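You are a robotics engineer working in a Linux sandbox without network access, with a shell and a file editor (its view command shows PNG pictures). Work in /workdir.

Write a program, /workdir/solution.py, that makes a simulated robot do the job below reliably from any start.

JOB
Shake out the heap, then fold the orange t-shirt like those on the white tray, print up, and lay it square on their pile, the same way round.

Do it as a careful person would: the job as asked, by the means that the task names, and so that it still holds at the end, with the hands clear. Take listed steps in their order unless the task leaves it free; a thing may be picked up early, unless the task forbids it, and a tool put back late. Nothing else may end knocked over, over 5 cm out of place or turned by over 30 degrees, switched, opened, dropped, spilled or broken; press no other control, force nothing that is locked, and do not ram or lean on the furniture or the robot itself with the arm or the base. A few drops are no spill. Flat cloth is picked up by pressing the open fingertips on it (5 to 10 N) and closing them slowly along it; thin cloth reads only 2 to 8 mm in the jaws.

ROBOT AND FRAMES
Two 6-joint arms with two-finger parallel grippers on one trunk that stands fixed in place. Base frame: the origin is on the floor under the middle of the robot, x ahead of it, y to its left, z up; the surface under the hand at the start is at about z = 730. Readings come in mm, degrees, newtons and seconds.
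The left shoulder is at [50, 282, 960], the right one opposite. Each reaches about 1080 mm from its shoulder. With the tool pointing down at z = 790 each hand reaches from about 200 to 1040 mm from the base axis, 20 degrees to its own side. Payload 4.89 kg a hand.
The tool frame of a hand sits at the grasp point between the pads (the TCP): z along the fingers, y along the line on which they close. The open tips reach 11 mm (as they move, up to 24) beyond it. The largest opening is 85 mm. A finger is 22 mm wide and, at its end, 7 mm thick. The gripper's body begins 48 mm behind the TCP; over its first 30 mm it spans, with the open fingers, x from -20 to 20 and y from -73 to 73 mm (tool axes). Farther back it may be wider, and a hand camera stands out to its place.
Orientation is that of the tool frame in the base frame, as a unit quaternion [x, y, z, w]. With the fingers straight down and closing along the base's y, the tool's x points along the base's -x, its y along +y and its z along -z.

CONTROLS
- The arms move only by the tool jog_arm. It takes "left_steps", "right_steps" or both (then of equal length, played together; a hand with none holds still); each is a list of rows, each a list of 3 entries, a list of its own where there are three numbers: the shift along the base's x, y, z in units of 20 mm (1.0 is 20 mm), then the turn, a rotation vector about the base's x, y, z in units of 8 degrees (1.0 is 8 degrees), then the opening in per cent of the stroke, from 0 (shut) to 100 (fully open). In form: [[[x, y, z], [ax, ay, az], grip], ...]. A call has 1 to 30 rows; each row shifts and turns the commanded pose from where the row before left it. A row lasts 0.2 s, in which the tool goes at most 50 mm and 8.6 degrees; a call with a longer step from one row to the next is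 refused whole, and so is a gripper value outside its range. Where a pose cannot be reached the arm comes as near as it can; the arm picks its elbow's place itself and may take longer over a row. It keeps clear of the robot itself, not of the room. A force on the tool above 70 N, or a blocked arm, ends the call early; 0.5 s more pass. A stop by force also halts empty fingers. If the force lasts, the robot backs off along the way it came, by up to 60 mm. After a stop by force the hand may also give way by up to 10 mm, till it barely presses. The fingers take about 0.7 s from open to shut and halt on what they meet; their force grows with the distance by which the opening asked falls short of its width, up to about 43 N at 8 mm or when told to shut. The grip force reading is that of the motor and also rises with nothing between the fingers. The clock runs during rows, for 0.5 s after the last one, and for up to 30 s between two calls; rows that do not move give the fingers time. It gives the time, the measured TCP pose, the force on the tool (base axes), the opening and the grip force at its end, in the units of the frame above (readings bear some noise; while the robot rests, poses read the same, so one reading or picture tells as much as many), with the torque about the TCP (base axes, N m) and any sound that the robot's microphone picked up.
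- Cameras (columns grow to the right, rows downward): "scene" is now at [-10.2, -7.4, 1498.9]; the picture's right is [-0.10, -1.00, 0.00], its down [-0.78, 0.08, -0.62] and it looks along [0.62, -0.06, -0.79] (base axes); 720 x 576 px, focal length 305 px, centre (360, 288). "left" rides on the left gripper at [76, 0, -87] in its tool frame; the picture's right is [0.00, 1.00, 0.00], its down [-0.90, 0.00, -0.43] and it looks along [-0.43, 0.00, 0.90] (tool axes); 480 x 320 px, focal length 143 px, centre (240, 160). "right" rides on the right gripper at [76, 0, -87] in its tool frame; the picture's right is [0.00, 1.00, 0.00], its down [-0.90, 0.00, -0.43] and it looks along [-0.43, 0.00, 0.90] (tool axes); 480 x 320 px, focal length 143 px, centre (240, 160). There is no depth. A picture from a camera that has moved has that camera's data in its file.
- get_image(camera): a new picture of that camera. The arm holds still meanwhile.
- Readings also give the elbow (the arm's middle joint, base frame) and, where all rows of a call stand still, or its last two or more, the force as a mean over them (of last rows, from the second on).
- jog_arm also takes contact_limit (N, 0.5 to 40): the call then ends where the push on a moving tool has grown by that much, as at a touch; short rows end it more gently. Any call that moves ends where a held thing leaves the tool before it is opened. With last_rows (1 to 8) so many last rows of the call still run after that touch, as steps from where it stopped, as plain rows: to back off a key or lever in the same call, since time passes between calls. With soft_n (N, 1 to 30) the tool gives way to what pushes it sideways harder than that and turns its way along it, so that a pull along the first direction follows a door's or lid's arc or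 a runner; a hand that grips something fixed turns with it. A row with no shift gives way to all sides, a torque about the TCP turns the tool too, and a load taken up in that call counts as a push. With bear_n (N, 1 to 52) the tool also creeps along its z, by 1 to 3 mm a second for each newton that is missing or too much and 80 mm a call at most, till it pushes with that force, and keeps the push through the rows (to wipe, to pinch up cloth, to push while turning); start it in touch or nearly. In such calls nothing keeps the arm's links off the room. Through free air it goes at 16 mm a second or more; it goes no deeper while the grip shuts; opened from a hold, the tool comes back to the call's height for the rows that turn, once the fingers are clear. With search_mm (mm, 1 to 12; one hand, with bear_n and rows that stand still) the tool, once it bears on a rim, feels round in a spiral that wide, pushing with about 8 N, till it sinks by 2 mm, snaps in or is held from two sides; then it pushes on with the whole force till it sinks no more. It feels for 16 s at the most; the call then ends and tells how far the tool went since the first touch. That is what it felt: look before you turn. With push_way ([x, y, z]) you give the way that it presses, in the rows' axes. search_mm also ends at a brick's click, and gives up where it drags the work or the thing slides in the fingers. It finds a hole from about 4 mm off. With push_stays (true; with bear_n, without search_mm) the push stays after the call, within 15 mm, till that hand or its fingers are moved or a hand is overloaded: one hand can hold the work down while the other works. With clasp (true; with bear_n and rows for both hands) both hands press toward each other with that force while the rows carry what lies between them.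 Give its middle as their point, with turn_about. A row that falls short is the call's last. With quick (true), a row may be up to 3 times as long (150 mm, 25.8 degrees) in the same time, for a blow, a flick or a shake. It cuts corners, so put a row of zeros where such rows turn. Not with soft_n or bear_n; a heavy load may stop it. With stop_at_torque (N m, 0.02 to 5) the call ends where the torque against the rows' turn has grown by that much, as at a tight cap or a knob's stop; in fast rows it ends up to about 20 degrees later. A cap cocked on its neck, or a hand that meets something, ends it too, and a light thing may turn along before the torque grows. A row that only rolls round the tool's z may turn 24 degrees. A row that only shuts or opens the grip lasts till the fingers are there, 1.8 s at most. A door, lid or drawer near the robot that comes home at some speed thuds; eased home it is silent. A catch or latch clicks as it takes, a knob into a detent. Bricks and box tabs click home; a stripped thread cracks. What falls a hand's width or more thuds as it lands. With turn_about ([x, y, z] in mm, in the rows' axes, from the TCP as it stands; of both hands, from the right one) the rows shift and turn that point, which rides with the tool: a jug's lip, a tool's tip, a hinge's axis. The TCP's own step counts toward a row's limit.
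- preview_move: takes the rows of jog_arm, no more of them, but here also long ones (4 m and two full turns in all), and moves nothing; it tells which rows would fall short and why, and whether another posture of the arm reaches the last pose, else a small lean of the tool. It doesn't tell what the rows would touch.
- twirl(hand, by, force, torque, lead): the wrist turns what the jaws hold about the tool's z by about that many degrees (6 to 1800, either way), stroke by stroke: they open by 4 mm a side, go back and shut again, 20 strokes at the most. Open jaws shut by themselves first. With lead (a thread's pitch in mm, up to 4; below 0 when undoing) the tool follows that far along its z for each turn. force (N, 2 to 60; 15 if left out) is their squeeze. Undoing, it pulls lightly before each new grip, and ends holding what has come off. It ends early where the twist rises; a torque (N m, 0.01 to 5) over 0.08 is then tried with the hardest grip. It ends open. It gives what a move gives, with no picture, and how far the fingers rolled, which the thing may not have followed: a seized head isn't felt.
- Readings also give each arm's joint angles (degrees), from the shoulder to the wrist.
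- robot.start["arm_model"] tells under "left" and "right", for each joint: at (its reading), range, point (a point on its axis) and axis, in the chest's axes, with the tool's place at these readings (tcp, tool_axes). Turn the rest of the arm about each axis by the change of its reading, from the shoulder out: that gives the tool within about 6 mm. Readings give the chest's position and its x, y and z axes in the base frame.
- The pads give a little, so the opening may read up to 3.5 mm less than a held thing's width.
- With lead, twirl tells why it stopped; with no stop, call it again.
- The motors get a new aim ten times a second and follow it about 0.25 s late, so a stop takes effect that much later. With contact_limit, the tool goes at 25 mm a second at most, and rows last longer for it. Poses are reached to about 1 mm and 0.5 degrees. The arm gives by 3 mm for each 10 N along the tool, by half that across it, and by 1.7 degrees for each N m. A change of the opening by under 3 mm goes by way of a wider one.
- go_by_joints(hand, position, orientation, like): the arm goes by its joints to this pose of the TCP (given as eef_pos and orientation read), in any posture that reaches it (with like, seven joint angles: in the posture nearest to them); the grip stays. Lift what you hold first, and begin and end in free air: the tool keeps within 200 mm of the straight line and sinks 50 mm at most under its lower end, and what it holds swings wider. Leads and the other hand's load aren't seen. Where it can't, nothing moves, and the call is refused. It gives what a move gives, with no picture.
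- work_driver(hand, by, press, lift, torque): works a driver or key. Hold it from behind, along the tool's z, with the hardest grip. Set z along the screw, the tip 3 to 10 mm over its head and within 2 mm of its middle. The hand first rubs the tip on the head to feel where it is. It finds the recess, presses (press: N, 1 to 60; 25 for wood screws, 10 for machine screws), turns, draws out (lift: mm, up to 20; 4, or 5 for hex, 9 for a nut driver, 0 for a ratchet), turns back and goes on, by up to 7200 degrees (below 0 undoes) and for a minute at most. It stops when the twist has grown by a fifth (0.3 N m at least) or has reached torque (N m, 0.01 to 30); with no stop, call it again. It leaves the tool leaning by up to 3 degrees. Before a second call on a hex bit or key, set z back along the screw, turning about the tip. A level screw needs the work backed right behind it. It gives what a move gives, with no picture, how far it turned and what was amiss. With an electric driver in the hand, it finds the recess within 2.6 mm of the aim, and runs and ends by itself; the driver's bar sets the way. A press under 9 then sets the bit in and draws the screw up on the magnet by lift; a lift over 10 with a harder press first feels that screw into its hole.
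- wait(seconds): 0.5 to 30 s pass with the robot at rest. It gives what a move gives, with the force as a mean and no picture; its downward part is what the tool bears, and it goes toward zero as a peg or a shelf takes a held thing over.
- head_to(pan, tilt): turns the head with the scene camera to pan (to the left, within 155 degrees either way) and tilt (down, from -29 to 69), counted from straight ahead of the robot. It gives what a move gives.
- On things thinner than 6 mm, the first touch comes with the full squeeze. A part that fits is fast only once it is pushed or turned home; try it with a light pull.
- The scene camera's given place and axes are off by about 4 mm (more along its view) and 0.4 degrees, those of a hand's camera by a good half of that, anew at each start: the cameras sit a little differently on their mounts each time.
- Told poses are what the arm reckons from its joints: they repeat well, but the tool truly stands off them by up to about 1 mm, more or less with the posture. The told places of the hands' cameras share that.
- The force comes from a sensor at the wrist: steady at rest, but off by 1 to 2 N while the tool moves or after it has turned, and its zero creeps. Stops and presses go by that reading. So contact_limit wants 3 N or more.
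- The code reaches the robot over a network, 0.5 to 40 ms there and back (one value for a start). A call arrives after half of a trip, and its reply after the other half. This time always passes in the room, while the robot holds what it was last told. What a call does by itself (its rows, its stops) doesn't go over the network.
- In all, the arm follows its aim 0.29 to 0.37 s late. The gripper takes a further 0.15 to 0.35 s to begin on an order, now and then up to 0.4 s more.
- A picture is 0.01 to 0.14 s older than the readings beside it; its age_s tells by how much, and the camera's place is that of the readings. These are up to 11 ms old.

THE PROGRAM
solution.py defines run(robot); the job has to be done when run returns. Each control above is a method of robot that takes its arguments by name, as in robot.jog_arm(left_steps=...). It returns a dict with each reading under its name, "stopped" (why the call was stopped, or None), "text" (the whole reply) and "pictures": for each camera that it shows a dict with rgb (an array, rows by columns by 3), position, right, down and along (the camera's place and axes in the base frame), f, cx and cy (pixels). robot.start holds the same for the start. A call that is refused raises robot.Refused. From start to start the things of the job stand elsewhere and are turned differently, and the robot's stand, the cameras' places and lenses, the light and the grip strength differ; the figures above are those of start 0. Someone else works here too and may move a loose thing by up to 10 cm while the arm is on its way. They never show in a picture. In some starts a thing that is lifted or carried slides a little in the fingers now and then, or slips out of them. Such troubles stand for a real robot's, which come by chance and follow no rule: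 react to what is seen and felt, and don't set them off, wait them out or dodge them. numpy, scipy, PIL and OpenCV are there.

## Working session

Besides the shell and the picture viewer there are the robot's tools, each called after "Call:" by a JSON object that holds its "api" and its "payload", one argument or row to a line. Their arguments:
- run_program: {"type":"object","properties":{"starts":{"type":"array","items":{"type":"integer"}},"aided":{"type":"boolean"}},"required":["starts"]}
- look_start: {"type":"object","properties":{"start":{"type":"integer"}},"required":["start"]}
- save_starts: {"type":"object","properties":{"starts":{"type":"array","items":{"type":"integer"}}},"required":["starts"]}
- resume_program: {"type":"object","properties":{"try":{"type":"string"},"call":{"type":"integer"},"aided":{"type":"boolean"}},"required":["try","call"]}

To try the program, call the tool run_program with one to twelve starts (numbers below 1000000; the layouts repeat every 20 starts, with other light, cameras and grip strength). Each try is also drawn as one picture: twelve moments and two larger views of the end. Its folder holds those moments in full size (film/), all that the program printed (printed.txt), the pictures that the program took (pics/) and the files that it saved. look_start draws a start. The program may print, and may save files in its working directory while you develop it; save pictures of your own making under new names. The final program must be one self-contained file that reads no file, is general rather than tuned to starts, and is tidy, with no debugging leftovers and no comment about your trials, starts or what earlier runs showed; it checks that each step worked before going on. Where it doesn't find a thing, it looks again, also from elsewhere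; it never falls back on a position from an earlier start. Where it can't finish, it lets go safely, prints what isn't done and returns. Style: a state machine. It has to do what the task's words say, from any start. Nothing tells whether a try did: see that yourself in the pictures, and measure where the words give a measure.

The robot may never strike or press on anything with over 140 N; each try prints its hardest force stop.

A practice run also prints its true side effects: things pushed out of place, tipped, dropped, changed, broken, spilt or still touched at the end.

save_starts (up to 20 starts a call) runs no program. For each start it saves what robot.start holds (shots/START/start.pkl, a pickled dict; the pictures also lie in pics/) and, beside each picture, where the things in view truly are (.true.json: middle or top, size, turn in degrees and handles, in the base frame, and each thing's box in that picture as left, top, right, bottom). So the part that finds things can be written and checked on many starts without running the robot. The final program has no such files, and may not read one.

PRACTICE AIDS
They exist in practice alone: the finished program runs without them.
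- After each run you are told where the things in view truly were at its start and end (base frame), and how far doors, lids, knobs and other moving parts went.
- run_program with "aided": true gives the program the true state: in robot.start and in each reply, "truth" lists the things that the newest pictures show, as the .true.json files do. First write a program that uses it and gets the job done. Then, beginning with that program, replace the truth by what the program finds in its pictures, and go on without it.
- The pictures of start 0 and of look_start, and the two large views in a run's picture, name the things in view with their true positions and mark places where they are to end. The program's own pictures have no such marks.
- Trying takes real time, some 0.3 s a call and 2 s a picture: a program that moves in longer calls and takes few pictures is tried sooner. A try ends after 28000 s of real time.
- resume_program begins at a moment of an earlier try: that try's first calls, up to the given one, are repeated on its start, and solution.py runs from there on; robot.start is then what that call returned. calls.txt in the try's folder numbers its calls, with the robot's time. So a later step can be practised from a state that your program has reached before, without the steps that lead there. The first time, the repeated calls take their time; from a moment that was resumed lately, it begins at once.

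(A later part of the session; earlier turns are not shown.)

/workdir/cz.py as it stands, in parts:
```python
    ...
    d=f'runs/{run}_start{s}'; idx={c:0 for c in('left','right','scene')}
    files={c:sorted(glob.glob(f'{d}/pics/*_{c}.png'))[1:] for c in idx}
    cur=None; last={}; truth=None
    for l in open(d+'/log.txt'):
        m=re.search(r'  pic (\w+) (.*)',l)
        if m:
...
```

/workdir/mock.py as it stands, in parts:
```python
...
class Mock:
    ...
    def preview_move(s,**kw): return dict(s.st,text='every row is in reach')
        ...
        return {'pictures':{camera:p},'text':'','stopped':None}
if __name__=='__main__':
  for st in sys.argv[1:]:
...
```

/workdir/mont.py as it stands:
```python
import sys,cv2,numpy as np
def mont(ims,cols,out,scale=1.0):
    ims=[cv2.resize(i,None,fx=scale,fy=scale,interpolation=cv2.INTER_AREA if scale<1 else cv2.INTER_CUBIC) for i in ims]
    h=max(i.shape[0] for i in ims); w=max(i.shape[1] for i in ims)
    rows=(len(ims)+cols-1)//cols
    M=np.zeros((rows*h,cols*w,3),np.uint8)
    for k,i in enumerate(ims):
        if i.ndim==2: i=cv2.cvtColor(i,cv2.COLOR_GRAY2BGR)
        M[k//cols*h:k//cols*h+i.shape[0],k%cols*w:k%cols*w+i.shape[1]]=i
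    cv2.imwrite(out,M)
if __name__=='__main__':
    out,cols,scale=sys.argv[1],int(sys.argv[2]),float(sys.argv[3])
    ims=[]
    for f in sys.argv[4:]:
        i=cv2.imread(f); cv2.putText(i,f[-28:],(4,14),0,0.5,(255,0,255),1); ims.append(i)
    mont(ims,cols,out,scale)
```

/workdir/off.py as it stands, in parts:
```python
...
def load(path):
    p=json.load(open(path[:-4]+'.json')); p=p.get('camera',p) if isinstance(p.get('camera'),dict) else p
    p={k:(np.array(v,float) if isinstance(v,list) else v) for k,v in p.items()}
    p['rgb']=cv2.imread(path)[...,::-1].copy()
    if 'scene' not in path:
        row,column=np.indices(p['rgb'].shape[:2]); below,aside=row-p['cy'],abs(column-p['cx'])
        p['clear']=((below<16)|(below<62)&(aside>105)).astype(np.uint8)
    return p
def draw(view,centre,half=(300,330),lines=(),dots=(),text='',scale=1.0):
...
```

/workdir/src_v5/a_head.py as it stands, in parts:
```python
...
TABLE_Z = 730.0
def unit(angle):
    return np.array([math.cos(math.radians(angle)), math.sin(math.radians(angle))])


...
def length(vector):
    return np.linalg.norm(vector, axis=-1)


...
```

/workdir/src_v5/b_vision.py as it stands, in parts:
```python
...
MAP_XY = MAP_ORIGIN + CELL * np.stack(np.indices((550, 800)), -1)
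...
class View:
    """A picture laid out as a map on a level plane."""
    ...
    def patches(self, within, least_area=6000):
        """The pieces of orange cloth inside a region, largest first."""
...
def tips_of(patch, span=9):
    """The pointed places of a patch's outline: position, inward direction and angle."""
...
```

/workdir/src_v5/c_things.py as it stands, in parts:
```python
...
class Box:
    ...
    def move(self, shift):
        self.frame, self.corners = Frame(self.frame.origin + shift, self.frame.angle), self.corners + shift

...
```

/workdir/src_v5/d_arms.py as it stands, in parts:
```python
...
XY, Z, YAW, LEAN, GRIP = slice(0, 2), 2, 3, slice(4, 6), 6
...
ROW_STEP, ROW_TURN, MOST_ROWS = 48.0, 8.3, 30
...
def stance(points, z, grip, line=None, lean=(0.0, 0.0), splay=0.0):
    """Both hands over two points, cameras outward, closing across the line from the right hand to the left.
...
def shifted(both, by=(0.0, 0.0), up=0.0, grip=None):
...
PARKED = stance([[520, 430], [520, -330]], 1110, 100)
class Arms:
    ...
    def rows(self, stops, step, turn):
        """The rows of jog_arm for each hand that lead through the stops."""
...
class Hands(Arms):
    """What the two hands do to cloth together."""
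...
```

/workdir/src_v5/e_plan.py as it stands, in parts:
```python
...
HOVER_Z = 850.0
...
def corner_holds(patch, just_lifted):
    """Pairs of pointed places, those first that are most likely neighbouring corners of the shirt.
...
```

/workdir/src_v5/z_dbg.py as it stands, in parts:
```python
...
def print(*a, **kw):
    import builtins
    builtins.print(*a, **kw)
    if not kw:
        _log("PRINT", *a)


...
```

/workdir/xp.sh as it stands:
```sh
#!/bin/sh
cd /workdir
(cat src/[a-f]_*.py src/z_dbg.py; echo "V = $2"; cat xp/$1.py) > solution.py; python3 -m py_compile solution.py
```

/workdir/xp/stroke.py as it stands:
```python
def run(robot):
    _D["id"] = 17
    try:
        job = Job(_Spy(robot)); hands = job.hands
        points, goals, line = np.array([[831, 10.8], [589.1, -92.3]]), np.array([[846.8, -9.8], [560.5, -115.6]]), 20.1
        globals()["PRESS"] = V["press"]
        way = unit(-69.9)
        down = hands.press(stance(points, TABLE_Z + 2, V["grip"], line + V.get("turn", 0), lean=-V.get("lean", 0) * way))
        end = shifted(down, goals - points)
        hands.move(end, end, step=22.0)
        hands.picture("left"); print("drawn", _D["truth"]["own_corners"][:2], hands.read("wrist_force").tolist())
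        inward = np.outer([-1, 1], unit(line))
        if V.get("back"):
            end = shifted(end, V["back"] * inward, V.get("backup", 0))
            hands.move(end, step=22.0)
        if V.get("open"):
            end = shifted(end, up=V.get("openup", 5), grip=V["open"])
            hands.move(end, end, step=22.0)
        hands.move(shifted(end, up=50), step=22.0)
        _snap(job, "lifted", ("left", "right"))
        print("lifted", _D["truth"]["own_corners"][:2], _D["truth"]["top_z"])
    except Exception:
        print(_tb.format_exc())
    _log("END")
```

```bash
cd /workdir; cat > t8.py <<'E'
from off import *
import sys
def inspect_pics(d):
    idx={c:0 for c in('left','right','scene')}
    files={c:sorted(glob.glob(f'{d}/pics/*_{c}.png'))[1:] for c in idx}
    last=None; truth=None; out=[]
    for l in open(d+'/log.txt'):
        m=re.search(r'  pic (\w+) (.*)',l)
        if m:
            if idx[m[1]]>=len(files[m[1]]): break
            last=files[m[1]][idx[m[1]]]; idx[m[1]]+=1
            try: truth=eval(m[2]) or truth
            except: pass
        if 'INSPECT' in l: out.append((last,truth,l))
    return out
if __name__=='__main__':
  ims=[]
  for d in sorted(glob.glob('runs/01[01]_start*')):
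    P=inspect_pics(d)
    if len(P)<2: continue
    f,truth,l=P[1]
    v=View(load(f)); c=np.array(truth['centre'][:2])
    p=v.patches(length(MAP_XY-c)<300)[0]
    T=tips_of(p); H=corner_holds(p,True)
    own=np.array(truth['own_corners'])[:,:2]
    print(d[5:], ' '.join('%s%d:%.0f(%.0f)'%('hhss'[length(own-t[0]).argmin()],length(own-t[0]).argmin(),t[2],length(own-t[0]).min()) for t in T), '| span',round(H[0].span))
    im=draw(v,p.middle,(230,250),[(H[0].corners,(255,0,255))],[(o,(255,255,255) if i<2 else (0,0,0)) for i,o in enumerate(own)]+[(t[0],(255,0,0)) for t in T],d[5:],1.0)
    ims.append(im)
  mont(ims,6,'v/a.png',1)
E
python3 t8.py
```

```text
010_start0 s3:105(29) h0:113(32) h1:104(7) s2:99(9) | span 272
010_start1 s3:106(33) h0:75(24) h1:105(13) s2:98(18) s2:139(70) | span 259
010_start10 s3:133(111) s2:102(146) s2:128(59) s2:92(10) h1:98(12) h0:113(22) s3:124(42) | span 307
010_start11 s3:114(25) h0:135(4) h0:140(57) h1:105(11) s2:91(15) s2:115(77) | span 220
010_start2 s3:112(32) h0:140(8) h1:94(9) s2:87(8) s2:116(92) | span 202
010_start3 s3:117(35) h0:118(30) h1:110(5) s2:105(3) s2:141(73) s3:44(157) s3:30(144) | span 270
010_start4 s3:127(103) s2:115(131) s2:141(91) s2:112(15) h1:101(5) h0:115(15) s3:109(35) | span 289
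010_start5 s2:130(54) s2:110(7) h1:93(8) h0:107(31) s3:120(36) s3:117(96) s2:80(139) s2:145(94) | span 301
010_start6 s2:135(77) s2:105(24) h1:104(3) h0:135(35) h0:137(30) s3:121(50) | span 277
010_start7 s3:133(125) s2:101(136) s2:145(90) s2:132(48) s2:107(11) h1:99(10) h0:107(8) s3:128(47) | span 294
010_start8 s3:106(31) h0:98(17) h1:106(24) s2:96(22) s2:123(59) | span 313
010_start9 s2:145(73) s2:106(12) h1:109(8) h0:117(58) s3:112(36) | span 255
011_start12 s2:145(76) s2:100(13) h1:108(8) h0:127(40) s3:119(38) | span 286
011_start13 s2:138(69) s2:109(23) h1:111(5) h0:140(39) s3:142(46) | span 286
011_start14 s3:84(55) h0:127(3) h0:130(54) h1:115(6) s2:103(7) s2:125(97) | span 208
011_start15 s2:140(82) s2:106(10) h1:107(1) h0:111(18) s3:133(46) | span 304
011_start16 s2:126(90) s2:105(13) h1:102(3) h0:127(21) s3:120(39) | span 293
011_start17 s3:92(40) h0:89(17) h1:106(6) s2:111(6) s2:132(82) | span 269
011_start18 s3:108(63) h1:111(6) s2:93(4) s2:123(102) | span 205
011_start20 s3:89(45) h0:129(26) h1:102(6) s2:94(10) s2:131(83) | span 215
011_start21 s3:102(66) h0:123(66) h1:110(10) s2:100(8) s2:115(84) | span 249
011_start22 s3:99(34) h0:113(37) h1:121(13) s2:101(3) s2:132(81) | span 249
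011_start27 s2:129(87) s2:104(10) h1:105(5) h0:124(16) s3:133(38) | span 290
```

View /workdir/v/a.png

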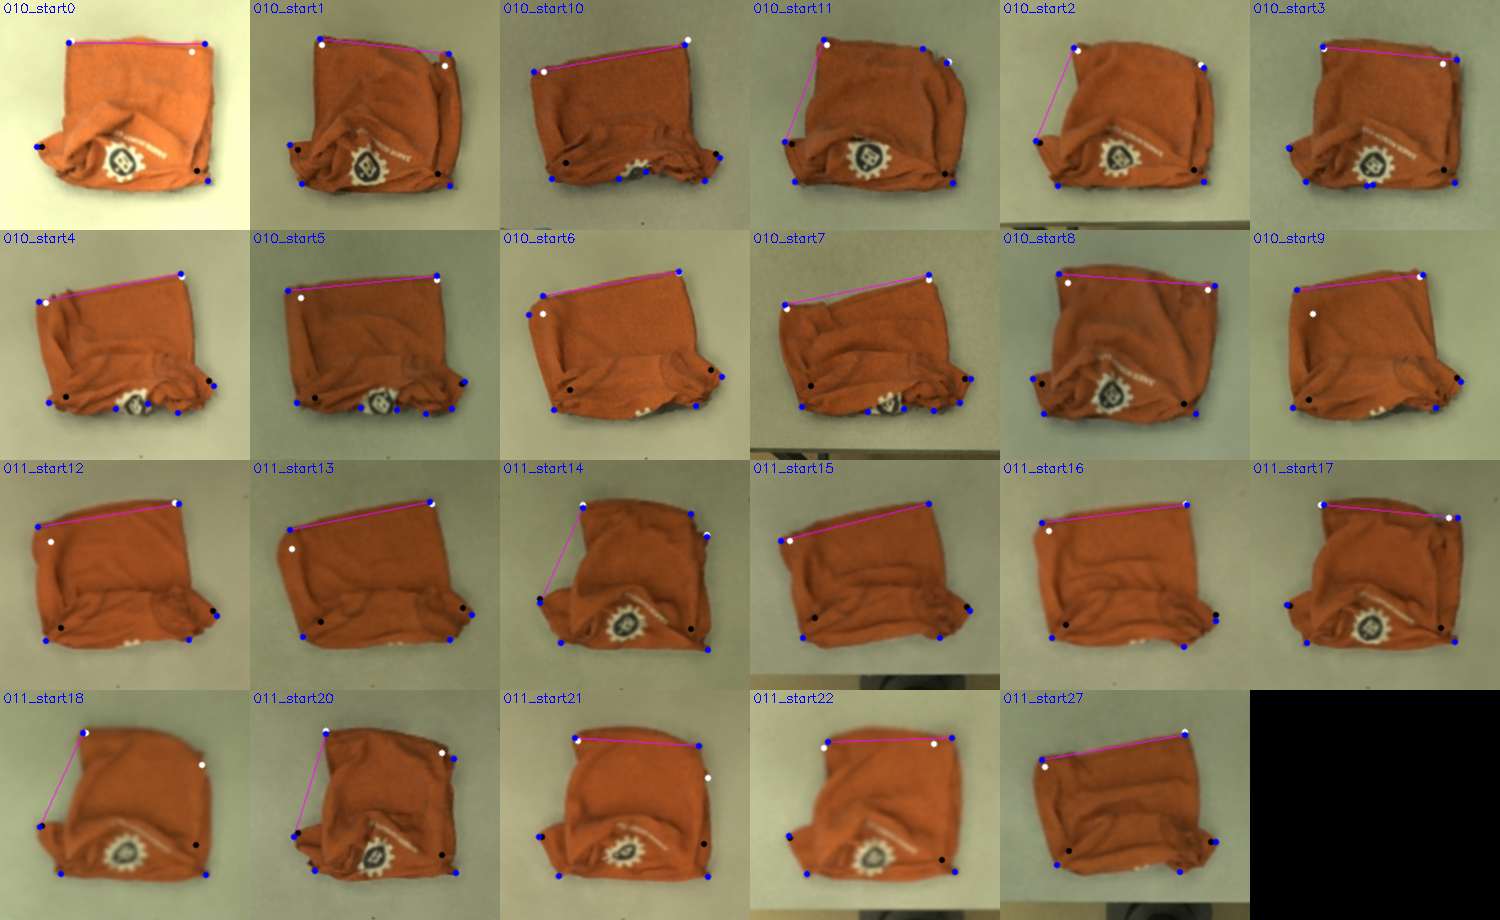

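```bash
cd /workdir; cat > xp/reach.py <<'E'


def run(robot):
    hands = Hands(robot)
    hands.move(PARKED)
    for turn in (0, -10, -20, -30):
        for y in (110, 150, 200, 250):
            back, right = unit(turn), unit(turn - 90)
            out = []
            for (b1, r1), (b2, r2) in (((60, 190), (290, 120)), ((60, 200), (270, 110)), ((70, -190), (270, -130))):
                c = np.array([385.0, y])
                pts = np.array([c + b1 * back + r1 * right, c + b2 * back + r2 * right])
                over = stance(pts, HOVER_Z, 100)
                left, rt = hands.rows([shifted(over, up=110), over, stance(pts, TABLE_Z + 5, 50)], ROW_STEP * 2, ROW_TURN * 2)
                t = robot.preview_move(left_steps=left[:30], right_steps=rt[:30])["text"]
                out.append("%s %d %s" % (np.round(pts).astype(int).tolist(), over[1, YAW], "ok" if "short" not in t else t[:110].replace("\n", " ")))
            print(turn, y, *out, sep="\n    ")
E
./xp.sh reach 0
python3 - <<'E'
import cv2,glob,numpy as np
from mont import mont
ims=[]
for s in (19,17,13,21,0,5):
  d=glob.glob(f'runs/01[01]_start{s}')[0]
  for c in ('left','right','scene'):
    f=sorted(glob.glob(f'{d}/pics/*_{c}.png'))[1]
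    i=cv2.resize(cv2.imread(f),(300,200),interpolation=cv2.INTER_AREA); cv2.putText(i,f'{s} {c}',(3,12),0,0.45,(255,0,255),1); ims.append(i)
mont(ims,6,'v/a.png',1)
E
```

```text
(no output)
```

Call:
{"api": "run_program", "payload": {
  "starts": [4],
  "aided": true
}}

```text
start 4: the program ran to its end; ended at 4 s after 49 calls; force stops 0; side effects: none; picture: runs/016_start4/film.png
truly, at the start (base frame, mm): orange club t-shirt middle [574.0, 20.0, 765.0], its own corners (two of the hem, then the upper outer ends) [[493.0, 25.0, 732.0], [569.0, 43.0, 731.0], [591.0, -78.0, 731.0], [513.0, 93.0, 733.0]], the middle of its top edge [665.0, -33.0, 731.0], 17% lying open; folded orange t-shirt middle [421.0, -310.0, 786.0], turned -71.0 degrees; folded orange t-shirt middle [427.0, -314.0, 765.0], turned -70.0 degrees; folded orange t-shirt middle [431.0, -304.0, 744.0], turned -73.0 degrees; white shirt tray middle [426.0, -311.0, 735.0], turned -71.0 degrees; gray shirt tote middle [820.0, -487.0, 772.0], turned 91.0 degrees
truly, at the end (base frame, mm): orange club t-shirt middle [574.0, 20.0, 765.0], its own corners (two of the hem, then the upper outer ends) [[493.0, 25.0, 732.0], [569.0, 43.0, 731.0], [591.0, -78.0, 731.0], [513.0, 93.0, 733.0]], the middle of its top edge [665.0, -33.0, 731.0], 17% lying open; folded orange t-shirt middle [421.0, -310.0, 786.0], turned -71.0 degrees; folded orange t-shirt middle [427.0, -314.0, 765.0], turned -70.0 degrees; folded orange t-shirt middle [431.0, -304.0, 744.0], turned -73.0 degrees; white shirt tray middle [426.0, -311.0, 735.0], turned -71.0 degrees
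0
    110
    [[445, -80], [675, -10]] 196 ok
    [[445, -90], [655, 0]] 203 ok
    [[455, 300], [655, 240]] 163 ok
0
    150
    [[445, -40], [675, 30]] 196 ok
    [[445, -50], [655, 40]] 203 ok
    [[455, 340], [655, 280]] 163 ok
0
    200
    [[445, 10], [675, 80]] 196 ok
    [[445, 0], [655, 90]] 203 ok
    [[455, 390], [655, 330]] 163 ok
0
    250
    [[445, 60], [675, 130]] 196 ok
    [[445, 50], [655, 140]] 203 ok
    [[455, 440], [655, 380]] 163 ok
-10
    110
    [[411, -88], [650, -59]] 186 ok
    [[409, -97], [632, -45]] 193 ok
    [[487, 285], [673, 191]] 153 ok
-10
    150
    [[411, -48], [650, -19]] 186 ok
    [[409, -57], [632, -5]] 193 ok
    [[487, 325], [673, 231]] 153 ok
-10
    200
    [[411, 2], [650, 31]] 186 ok
    [[409, -7], [632, 45]] 193 ok
    [[487, 375], [673, 281]] 153 ok
-10
    250
    [[411, 52], [650, 81]] 186 ok
    [[409, 43], [632, 95]] 193 ok
    [[487, 425], [673, 331]] 153 ok
-20
    110
    [[376, -89], [616, -102]] 176 ok
    [[373, -98], [601, -86]] 183 ok
    [[516, 265], [683, 140]] 143 ok
-20
    150
    [[376, -49], [616, -62]] 176 ok
    [[373, -58], [601, -46]] 183 ok
    [[516, 305], [683, 180]] 143 ok
-20
    200
    [[376, 1], [616, -12]] 176 ok
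    [[373, -8], [601, 4]] 183 ok
    [[516, 355], [683, 230]] 143 ok
-20
    250
    [[376, 51], [616, 38]] 176 ok
    [[373, 42], [601, 54]] 183 ok
    [[516, 405], [683, 280]] 143 ok
-30
    110
    [[342, -85], [576, -139]] 166 ok
    [[337, -93], [564, -120]] 173 ok
    [[541, 240], [684, 88]] 133 ok
-30
    150
    [[342, -45], [576, -99]] 166 ok
    [[337, -53], [564, -80]] 173 ok
    [[541, 280], [684, 128]] 133 ok
-30
    200
    [[342, 5], [576, -49]] 166 ok
    [[337, -3], [564, -30]] 173 ok
    [[541, 330], [684, 178]] 133 ok
-30
    250
    [[342, 55], [576, 1]] 166 ok
    [[337, 47], [564, 20]] 173 ok
    [[541, 380], [684, 228]] 133 ok
```

View /workdir/v/a.png

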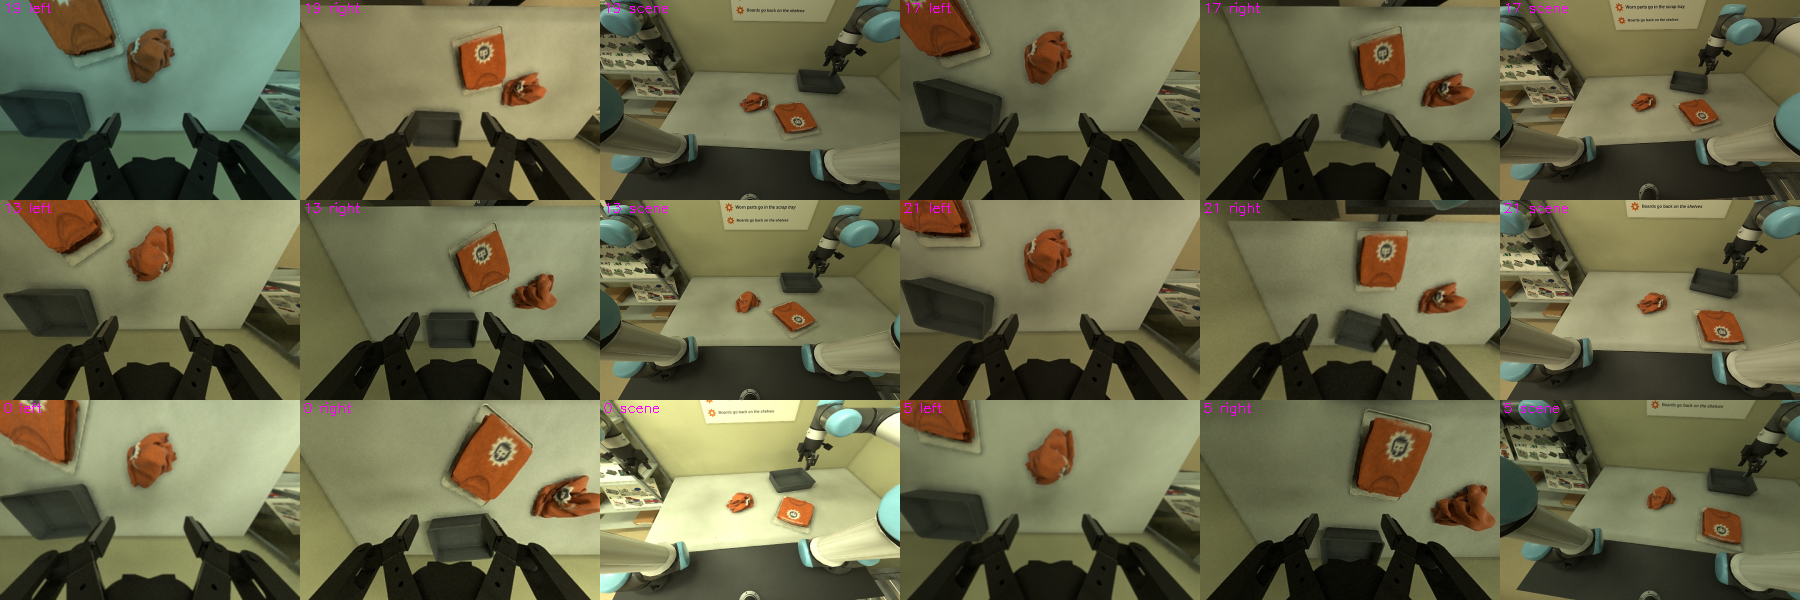

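Call:
{"api": "save_starts", "payload": {
  "starts": [40,41,42,43,44,45,46,47,48,49,50,51,52,53,54,55,56,57,58,59]
}}

```text
shots/40: start.pkl, pics/000_scene.true.json, pics/000_right.true.json, pics/000_left.true.json
shots/41: start.pkl, pics/000_scene.true.json, pics/000_right.true.json, pics/000_left.true.json
shots/42: start.pkl, pics/000_scene.true.json, pics/000_right.true.json, pics/000_left.true.json
shots/43: start.pkl, pics/000_scene.true.json, pics/000_right.true.json, pics/000_left.true.json
shots/44: start.pkl, pics/000_scene.true.json, pics/000_right.true.json, pics/000_left.true.json
shots/45: start.pkl, pics/000_scene.true.json, pics/000_right.true.json, pics/000_left.true.json
shots/46: start.pkl, pics/000_scene.true.json, pics/000_right.true.json, pics/000_left.true.json
shots/47: start.pkl, pics/000_scene.true.json, pics/000_right.true.json, pics/000_left.true.json
shots/48: start.pkl, pics/000_scene.true.json, pics/000_right.true.json, pics/000_left.true.json
shots/49: start.pkl, pics/000_scene.true.json, pics/000_right.true.json, pics/000_left.true.json
shots/50: start.pkl, pics/000_scene.true.json, pics/000_right.true.json, pics/000_left.true.json
shots/51: start.pkl, pics/000_scene.true.json, pics/000_right.true.json, pics/000_left.true.json
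shots/52: start.pkl, pics/000_scene.true.json, pics/000_right.true.json, pics/000_left.true.json
shots/53: start.pkl, pics/000_scene.true.json, pics/000_right.true.json, pics/000_left.true.json
shots/54: start.pkl, pics/000_scene.true.json, pics/000_right.true.json, pics/000_left.true.json
shots/55: start.pkl, pics/000_scene.true.json, pics/000_right.true.json, pics/000_left.true.json
shots/56: start.pkl, pics/000_scene.true.json, pics/000_right.true.json, pics/000_left.true.json
shots/57: start.pkl, pics/000_scene.true.json, pics/000_right.true.json, pics/000_left.true.json
shots/58: start.pkl, pics/000_scene.true.json, pics/000_right.true.json, pics/000_left.true.json
shots/59: start.pkl, pics/000_scene.true.json, pics/000_right.true.json, pics/000_left.true.json
```

Call:
{"api": "save_starts", "payload": {
  "starts": [60,61,62,63,64,65,66,67,68,69,70,71,72,73,74,75,76,77,78,79]
}}

```text
shots/60: start.pkl, pics/000_scene.true.json, pics/000_right.true.json, pics/000_left.true.json
shots/61: start.pkl, pics/000_scene.true.json, pics/000_right.true.json, pics/000_left.true.json
shots/62: start.pkl, pics/000_scene.true.json, pics/000_right.true.json, pics/000_left.true.json
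shots/63: start.pkl, pics/000_scene.true.json, pics/000_right.true.json, pics/000_left.true.json
shots/64: start.pkl, pics/000_scene.true.json, pics/000_right.true.json, pics/000_left.true.json
shots/65: start.pkl, pics/000_scene.true.json, pics/000_right.true.json, pics/000_left.true.json
shots/66: start.pkl, pics/000_scene.true.json, pics/000_right.true.json, pics/000_left.true.json
shots/67: start.pkl, pics/000_scene.true.json, pics/000_right.true.json, pics/000_left.true.json
shots/68: start.pkl, pics/000_scene.true.json, pics/000_right.true.json, pics/000_left.true.json
shots/69: start.pkl, pics/000_scene.true.json, pics/000_right.true.json, pics/000_left.true.json
shots/70: start.pkl, pics/000_scene.true.json, pics/000_right.true.json, pics/000_left.true.json
shots/71: start.pkl, pics/000_scene.true.json, pics/000_right.true.json, pics/000_left.true.json
shots/72: start.pkl, pics/000_scene.true.json, pics/000_right.true.json, pics/000_left.true.json
shots/73: start.pkl, pics/000_scene.true.json, pics/000_right.true.json, pics/000_left.true.json
shots/74: start.pkl, pics/000_scene.true.json, pics/000_right.true.json, pics/000_left.true.json
shots/75: start.pkl, pics/000_scene.true.json, pics/000_right.true.json, pics/000_left.true.json
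shots/76: start.pkl, pics/000_scene.true.json, pics/000_right.true.json, pics/000_left.true.json
shots/77: start.pkl, pics/000_scene.true.json, pics/000_right.true.json, pics/000_left.true.json
shots/78: start.pkl, pics/000_scene.true.json, pics/000_right.true.json, pics/000_left.true.json
shots/79: start.pkl, pics/000_scene.true.json, pics/000_right.true.json, pics/000_left.true.json
```

```bash
cd /workdir; python3 - <<'E'
import cv2,glob,numpy as np
from mont import mont
ims=[]
for s in range(40,80):
  for c in ('left','right','scene'):
    f=f'shots/{s}/pics/000_{c}.png'
    i=cv2.resize(cv2.imread(f),(156,108),interpolation=cv2.INTER_AREA); cv2.putText(i,f'{s}',(3,12),0,0.4,(255,0,255),1); ims.append(i)
mont(ims,12,'v/a.png',1)
E
```

```text
(no output)
```

View /workdir/v/a.png

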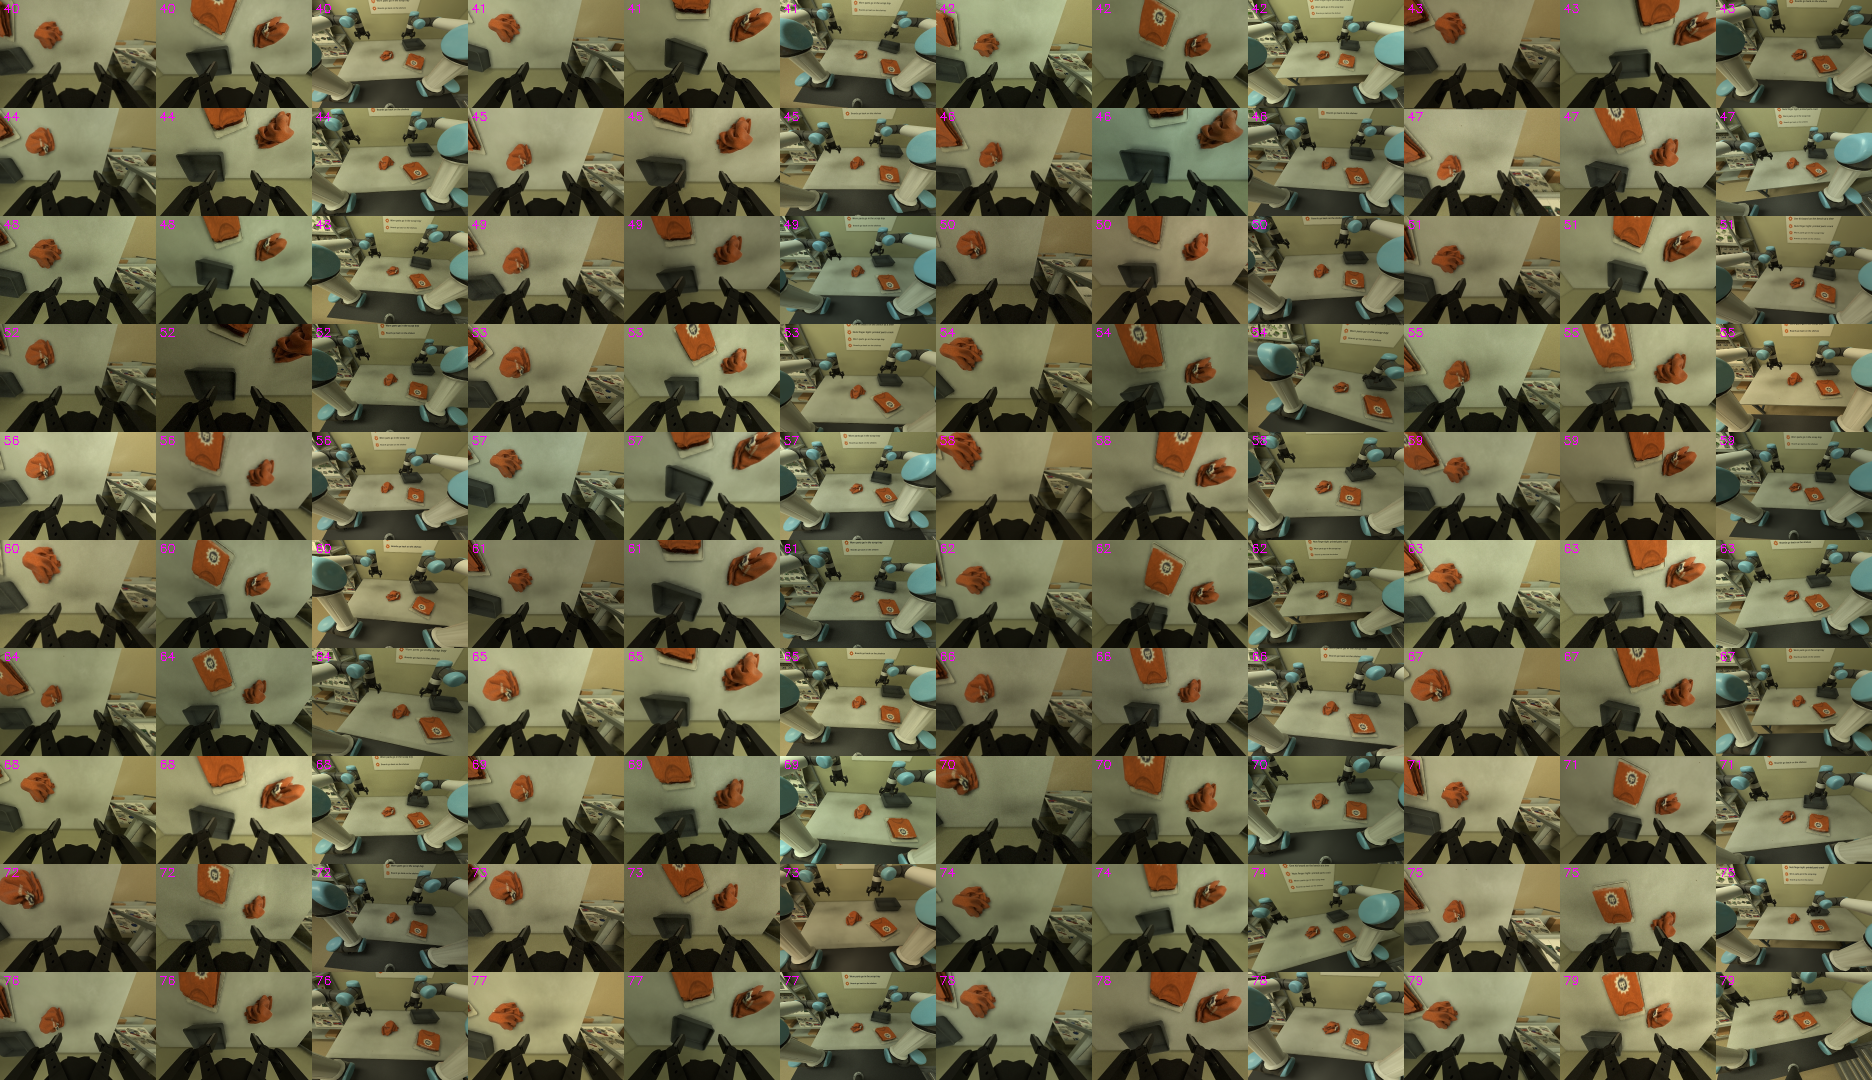

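```bash
cd /workdir; cat > t9.py <<'E'
from off import *
fs=sorted(glob.glob('shots/*/pics/000_*.png'))+sorted(glob.glob('runs/01[01]_*/pics/*.png'))
R=[]
for f in fs:
    p=load(f); rgb=cv2.GaussianBlur(p['rgb'].astype(np.float32),(0,0),0.5)
    clear=p.get('clear',np.ones(rgb.shape[:2],np.uint8))>0
    px=rgb[clear]
    white=np.median(px[px[:,2]>=np.percentile(px[:,2],80)],0)
    q=px*white.mean()/white
    ratio=lambda a:(a[:,0]-a[:,1])/(a[:,0]+a[:,1]+1e-6)
    o=(q[:,0]-q[:,1]>0.22*(q[:,0]+q[:,1])+3)
    if o.sum()<200: continue
    R.append((f,ratio(white[None])[0],np.median(ratio(px[o])),np.median(ratio(q[o])),np.percentile(ratio(q[~o&(q[:,1]>40)]),[50,90]).tolist(),white.mean()))
A=np.array([[r[1],r[2],r[3],*r[4],r[5]] for r in R])
print(len(A)); print('white ratio, orange raw, orange wb, rest50, rest90, level'); print(np.percentile(A,[0,1,10,50,90,99,100],axis=0).round(3))
for k in np.argsort(A[:,2])[:8]: print(R[k][0],A[k].round(2))
for k in np.argsort(A[:,0])[[0,1,2,3,-4,-3,-2,-1]]: print(R[k][0],A[k].round(2))
E
python3 t9.py
```

```text
1111
white ratio, orange raw, orange wb, rest50, rest90, level
[[-1.47000e-01  1.80000e-01  2.82000e-01 -3.00000e-03  2.00000e-03
   8.41390e+01]
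 [-1.46000e-01  1.99000e-01  3.05000e-01 -1.00000e-03  4.00000e-03
   1.05925e+02]
 [-2.90000e-02  3.00000e-01  3.15000e-01  0.00000e+00  7.00000e-03
   1.22218e+02]
 [-7.00000e-03  3.23000e-01  3.30000e-01  2.00000e-03  2.00000e-02
   1.39468e+02]
 [ 1.00000e-02  3.43000e-01  3.44000e-01  1.20000e-02  5.20000e-02
   1.62837e+02]
 [ 2.90000e-02  3.64000e-01  3.61000e-01  2.90000e-02  6.20000e-02
   2.33405e+02]
 [ 3.50000e-02  3.77000e-01  4.47000e-01  1.46000e-01  1.63000e-01
   2.44968e+02]]
runs/010_start4/pics/161_left.png [-2.0000e-02  2.7000e-01  2.8000e-01  0.0000e+00  1.0000e-02  1.7857e+02]
runs/010_start3/pics/177_left.png [-1.0000e-02  2.8000e-01  2.9000e-01 -0.0000e+00  1.0000e-02  1.3831e+02]
runs/011_start22/pics/150_left.png [ -0.     0.3    0.3   -0.     0.   173.93]
runs/010_start4/pics/083_left.png [-2.00e-02  2.90e-01  3.00e-01 -0.00e+00  1.00e-02  1.76e+02]
runs/011_start22/pics/089_left.png [-1.0000e-02  3.0000e-01  3.0000e-01  0.0000e+00  6.0000e-02  1.9848e+02]
runs/011_start22/pics/120_left.png [-0.0000e+00  3.0000e-01  3.0000e-01  0.0000e+00  6.0000e-02  1.8528e+02]
runs/011_start16/pics/108_left.png [-0.0000e+00  3.0000e-01  3.0000e-01  0.0000e+00  1.0000e-02  1.5841e+02]
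runs/010_start5/pics/116_left.png [-2.0000e-02  2.9000e-01  3.0000e-01 -0.0000e+00  0.0000e+00  1.4423e+02]
runs/011_start19/pics/046_left.png [-1.5000e-01  2.0000e-01  3.4000e-01 -0.0000e+00  1.0000e-02  1.2477e+02]
runs/011_start19/pics/071_left.png [-1.5000e-01  2.0000e-01  3.4000e-01 -0.0000e+00  1.0000e-02  1.3009e+02]
runs/011_start19/pics/052_left.png [-1.5000e-01  2.0000e-01  3.4000e-01 -0.0000e+00  1.0000e-02  1.3331e+02]
runs/011_start19/pics/033_left.png [-1.5000e-01  2.0000e-01  3.4000e-01 -0.0000e+00  1.0000e-02  1.3374e+02]
runs/011_start12/pics/004_right.png [3.0000e-02 3.7000e-01 3.5000e-01 0.0000e+00 2.0000e-02 1.3231e+02]
runs/011_start12/pics/112_right.png [3.0000e-02 3.4000e-01 3.1000e-01 0.0000e+00 1.0000e-02 1.2903e+02]
shots/50/pics/000_right.png [3.0000e-02 3.7000e-01 3.4000e-01 0.0000e+00 1.0000e-02 1.3776e+02]
runs/011_start12/pics/165_right.png [4.0000e-02 3.8000e-01 3.5000e-01 0.0000e+00 2.0000e-02 1.0233e+02]
```

```bash
cd /workdir; cat >> t9.py <<'E'
print()
for k in np.argsort(-A[:,3])[:6]: print(R[k][0],A[k].round(2).tolist())
for k in np.argsort(-A[:,4])[:6]: print(R[k][0],A[k].round(2).tolist())
ims=[cv2.resize(cv2.imread(R[k][0]),(360,270)) for k in np.argsort(-A[:,3])[:4]]
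mont(ims,4,'v/a.png',1)
E
python3 t9.py | tail -12
```

```text
runs/010_start1/pics/068_scene.png [-0.14, 0.33, 0.45, 0.15, 0.16, 147.75]
runs/010_start1/pics/080_scene.png [-0.14, 0.33, 0.45, 0.14, 0.16, 147.19]
runs/010_start1/pics/098_scene.png [-0.14, 0.33, 0.44, 0.14, 0.16, 146.72]
runs/010_start1/pics/074_scene.png [-0.13, 0.33, 0.44, 0.14, 0.16, 146.4]
runs/010_start1/pics/086_scene.png [-0.13, 0.33, 0.44, 0.14, 0.15, 146.26]
runs/010_start1/pics/092_scene.png [-0.13, 0.33, 0.44, 0.13, 0.15, 145.94]
runs/010_start1/pics/068_scene.png [-0.14, 0.33, 0.45, 0.15, 0.16, 147.75]
runs/010_start1/pics/080_scene.png [-0.14, 0.33, 0.45, 0.14, 0.16, 147.19]
runs/010_start1/pics/098_scene.png [-0.14, 0.33, 0.44, 0.14, 0.16, 146.72]
runs/010_start1/pics/074_scene.png [-0.13, 0.33, 0.44, 0.14, 0.16, 146.4]
runs/010_start1/pics/086_scene.png [-0.13, 0.33, 0.44, 0.14, 0.15, 146.26]
runs/010_start1/pics/092_scene.png [-0.13, 0.33, 0.44, 0.13, 0.15, 145.94]
```

View /workdir/v/a.png

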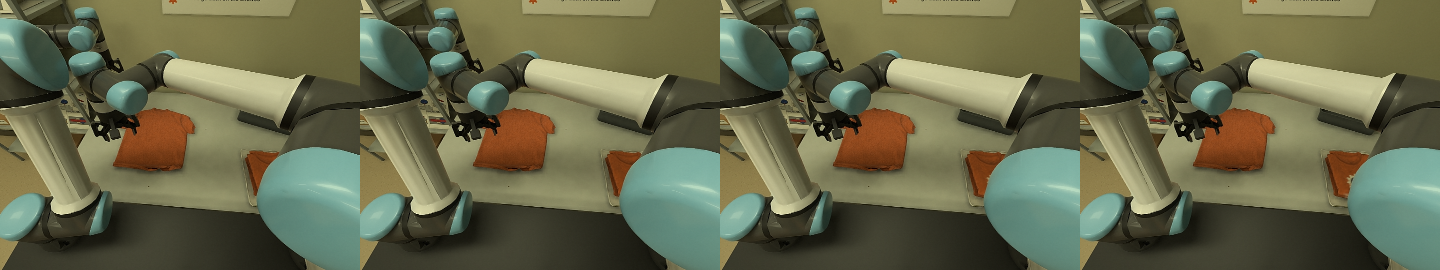

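```bash
cd /workdir; sed -i 's/np.percentile(px\[:,2\],80)/np.percentile(px[:,2],55)/' t9.py; sed -i 's/^A=np.array/np.set_printoptions(suppress=True)\nA=np.array/' t9.py; python3 t9.py
```

```text
1111
white ratio, orange raw, orange wb, rest50, rest90, level
[[ -0.147   0.18    0.272  -0.034   0.002  74.782]
 [ -0.145   0.199   0.302  -0.021   0.004  95.234]
 [ -0.029   0.3     0.313  -0.002   0.006 110.52 ]
 [ -0.005   0.323   0.327   0.001   0.019 128.863]
 [  0.015   0.343   0.343   0.01    0.049 152.104]
 [  0.032   0.364   0.36    0.04    0.058 207.666]
 [  0.04    0.377   0.373   0.047   0.066 219.472]]
runs/010_start7/pics/082_left.png [  0.04   0.31   0.27  -0.03   0.03 125.  ]
runs/010_start4/pics/161_left.png [ -0.02   0.27   0.28   0.     0.   171.04]
runs/011_start27/pics/111_left.png [  0.     0.29   0.29  -0.02   0.05 122.48]
runs/011_start22/pics/120_left.png [  0.01   0.3    0.29  -0.01   0.05 162.89]
runs/010_start3/pics/177_left.png [ -0.01   0.28   0.29   0.     0.01 133.09]
runs/011_start22/pics/089_left.png [  0.     0.3    0.3   -0.     0.05 178.2 ]
runs/011_start15/pics/089_left.png [  0.01   0.3    0.3   -0.01   0.04 111.06]
runs/011_start22/pics/150_left.png [ -0.     0.3    0.3    0.     0.01 158.94]
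runs/011_start19/pics/046_left.png [ -0.15   0.2    0.34  -0.     0.01 118.79]
runs/011_start19/pics/071_left.png [ -0.15   0.2    0.34  -0.     0.01 124.12]
runs/011_start19/pics/052_left.png [ -0.15   0.2    0.34  -0.     0.01 126.99]
runs/011_start19/pics/033_left.png [ -0.15   0.2    0.34  -0.     0.01 127.4 ]
runs/011_start12/pics/108_left.png [  0.04   0.35   0.31  -0.02   0.03 122.93]
runs/011_start12/pics/165_right.png [ 0.04  0.38  0.34 -0.    0.02 82.24]
runs/011_start12/pics/121_left.png [  0.04   0.34   0.31  -0.02   0.03 127.92]
runs/010_start7/pics/082_left.png [  0.04   0.31   0.27  -0.03   0.03 125.  ]

runs/010_start4/pics/073_scene.png [-0.04, 0.33, 0.36, 0.05, 0.06, 157.53]
runs/010_start0/pics/073_scene.png [-0.05, 0.31, 0.35, 0.05, 0.06, 219.17]
runs/010_start4/pics/095_scene.png [-0.04, 0.33, 0.36, 0.05, 0.06, 157.07]
runs/010_start0/pics/129_scene.png [-0.05, 0.31, 0.35, 0.04, 0.05, 219.23]
runs/010_start0/pics/099_scene.png [-0.05, 0.31, 0.35, 0.04, 0.05, 219.47]
runs/010_start10/pics/073_scene.png [-0.04, 0.34, 0.37, 0.04, 0.06, 118.94]
runs/010_start7/pics/040_left.png [0.0, 0.34, 0.33, 0.0, 0.07, 132.91]
runs/011_start15/pics/039_left.png [-0.01, 0.33, 0.34, 0.0, 0.06, 126.56]
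runs/011_start27/pics/040_left.png [-0.02, 0.32, 0.34, 0.0, 0.06, 126.67]
runs/010_start4/pics/073_scene.png [-0.04, 0.33, 0.36, 0.05, 0.06, 157.53]
runs/011_start27/pics/155_left.png [-0.02, 0.29, 0.31, -0.0, 0.06, 135.94]
runs/010_start10/pics/073_scene.png [-0.04, 0.34, 0.37, 0.04, 0.06, 118.94]
```

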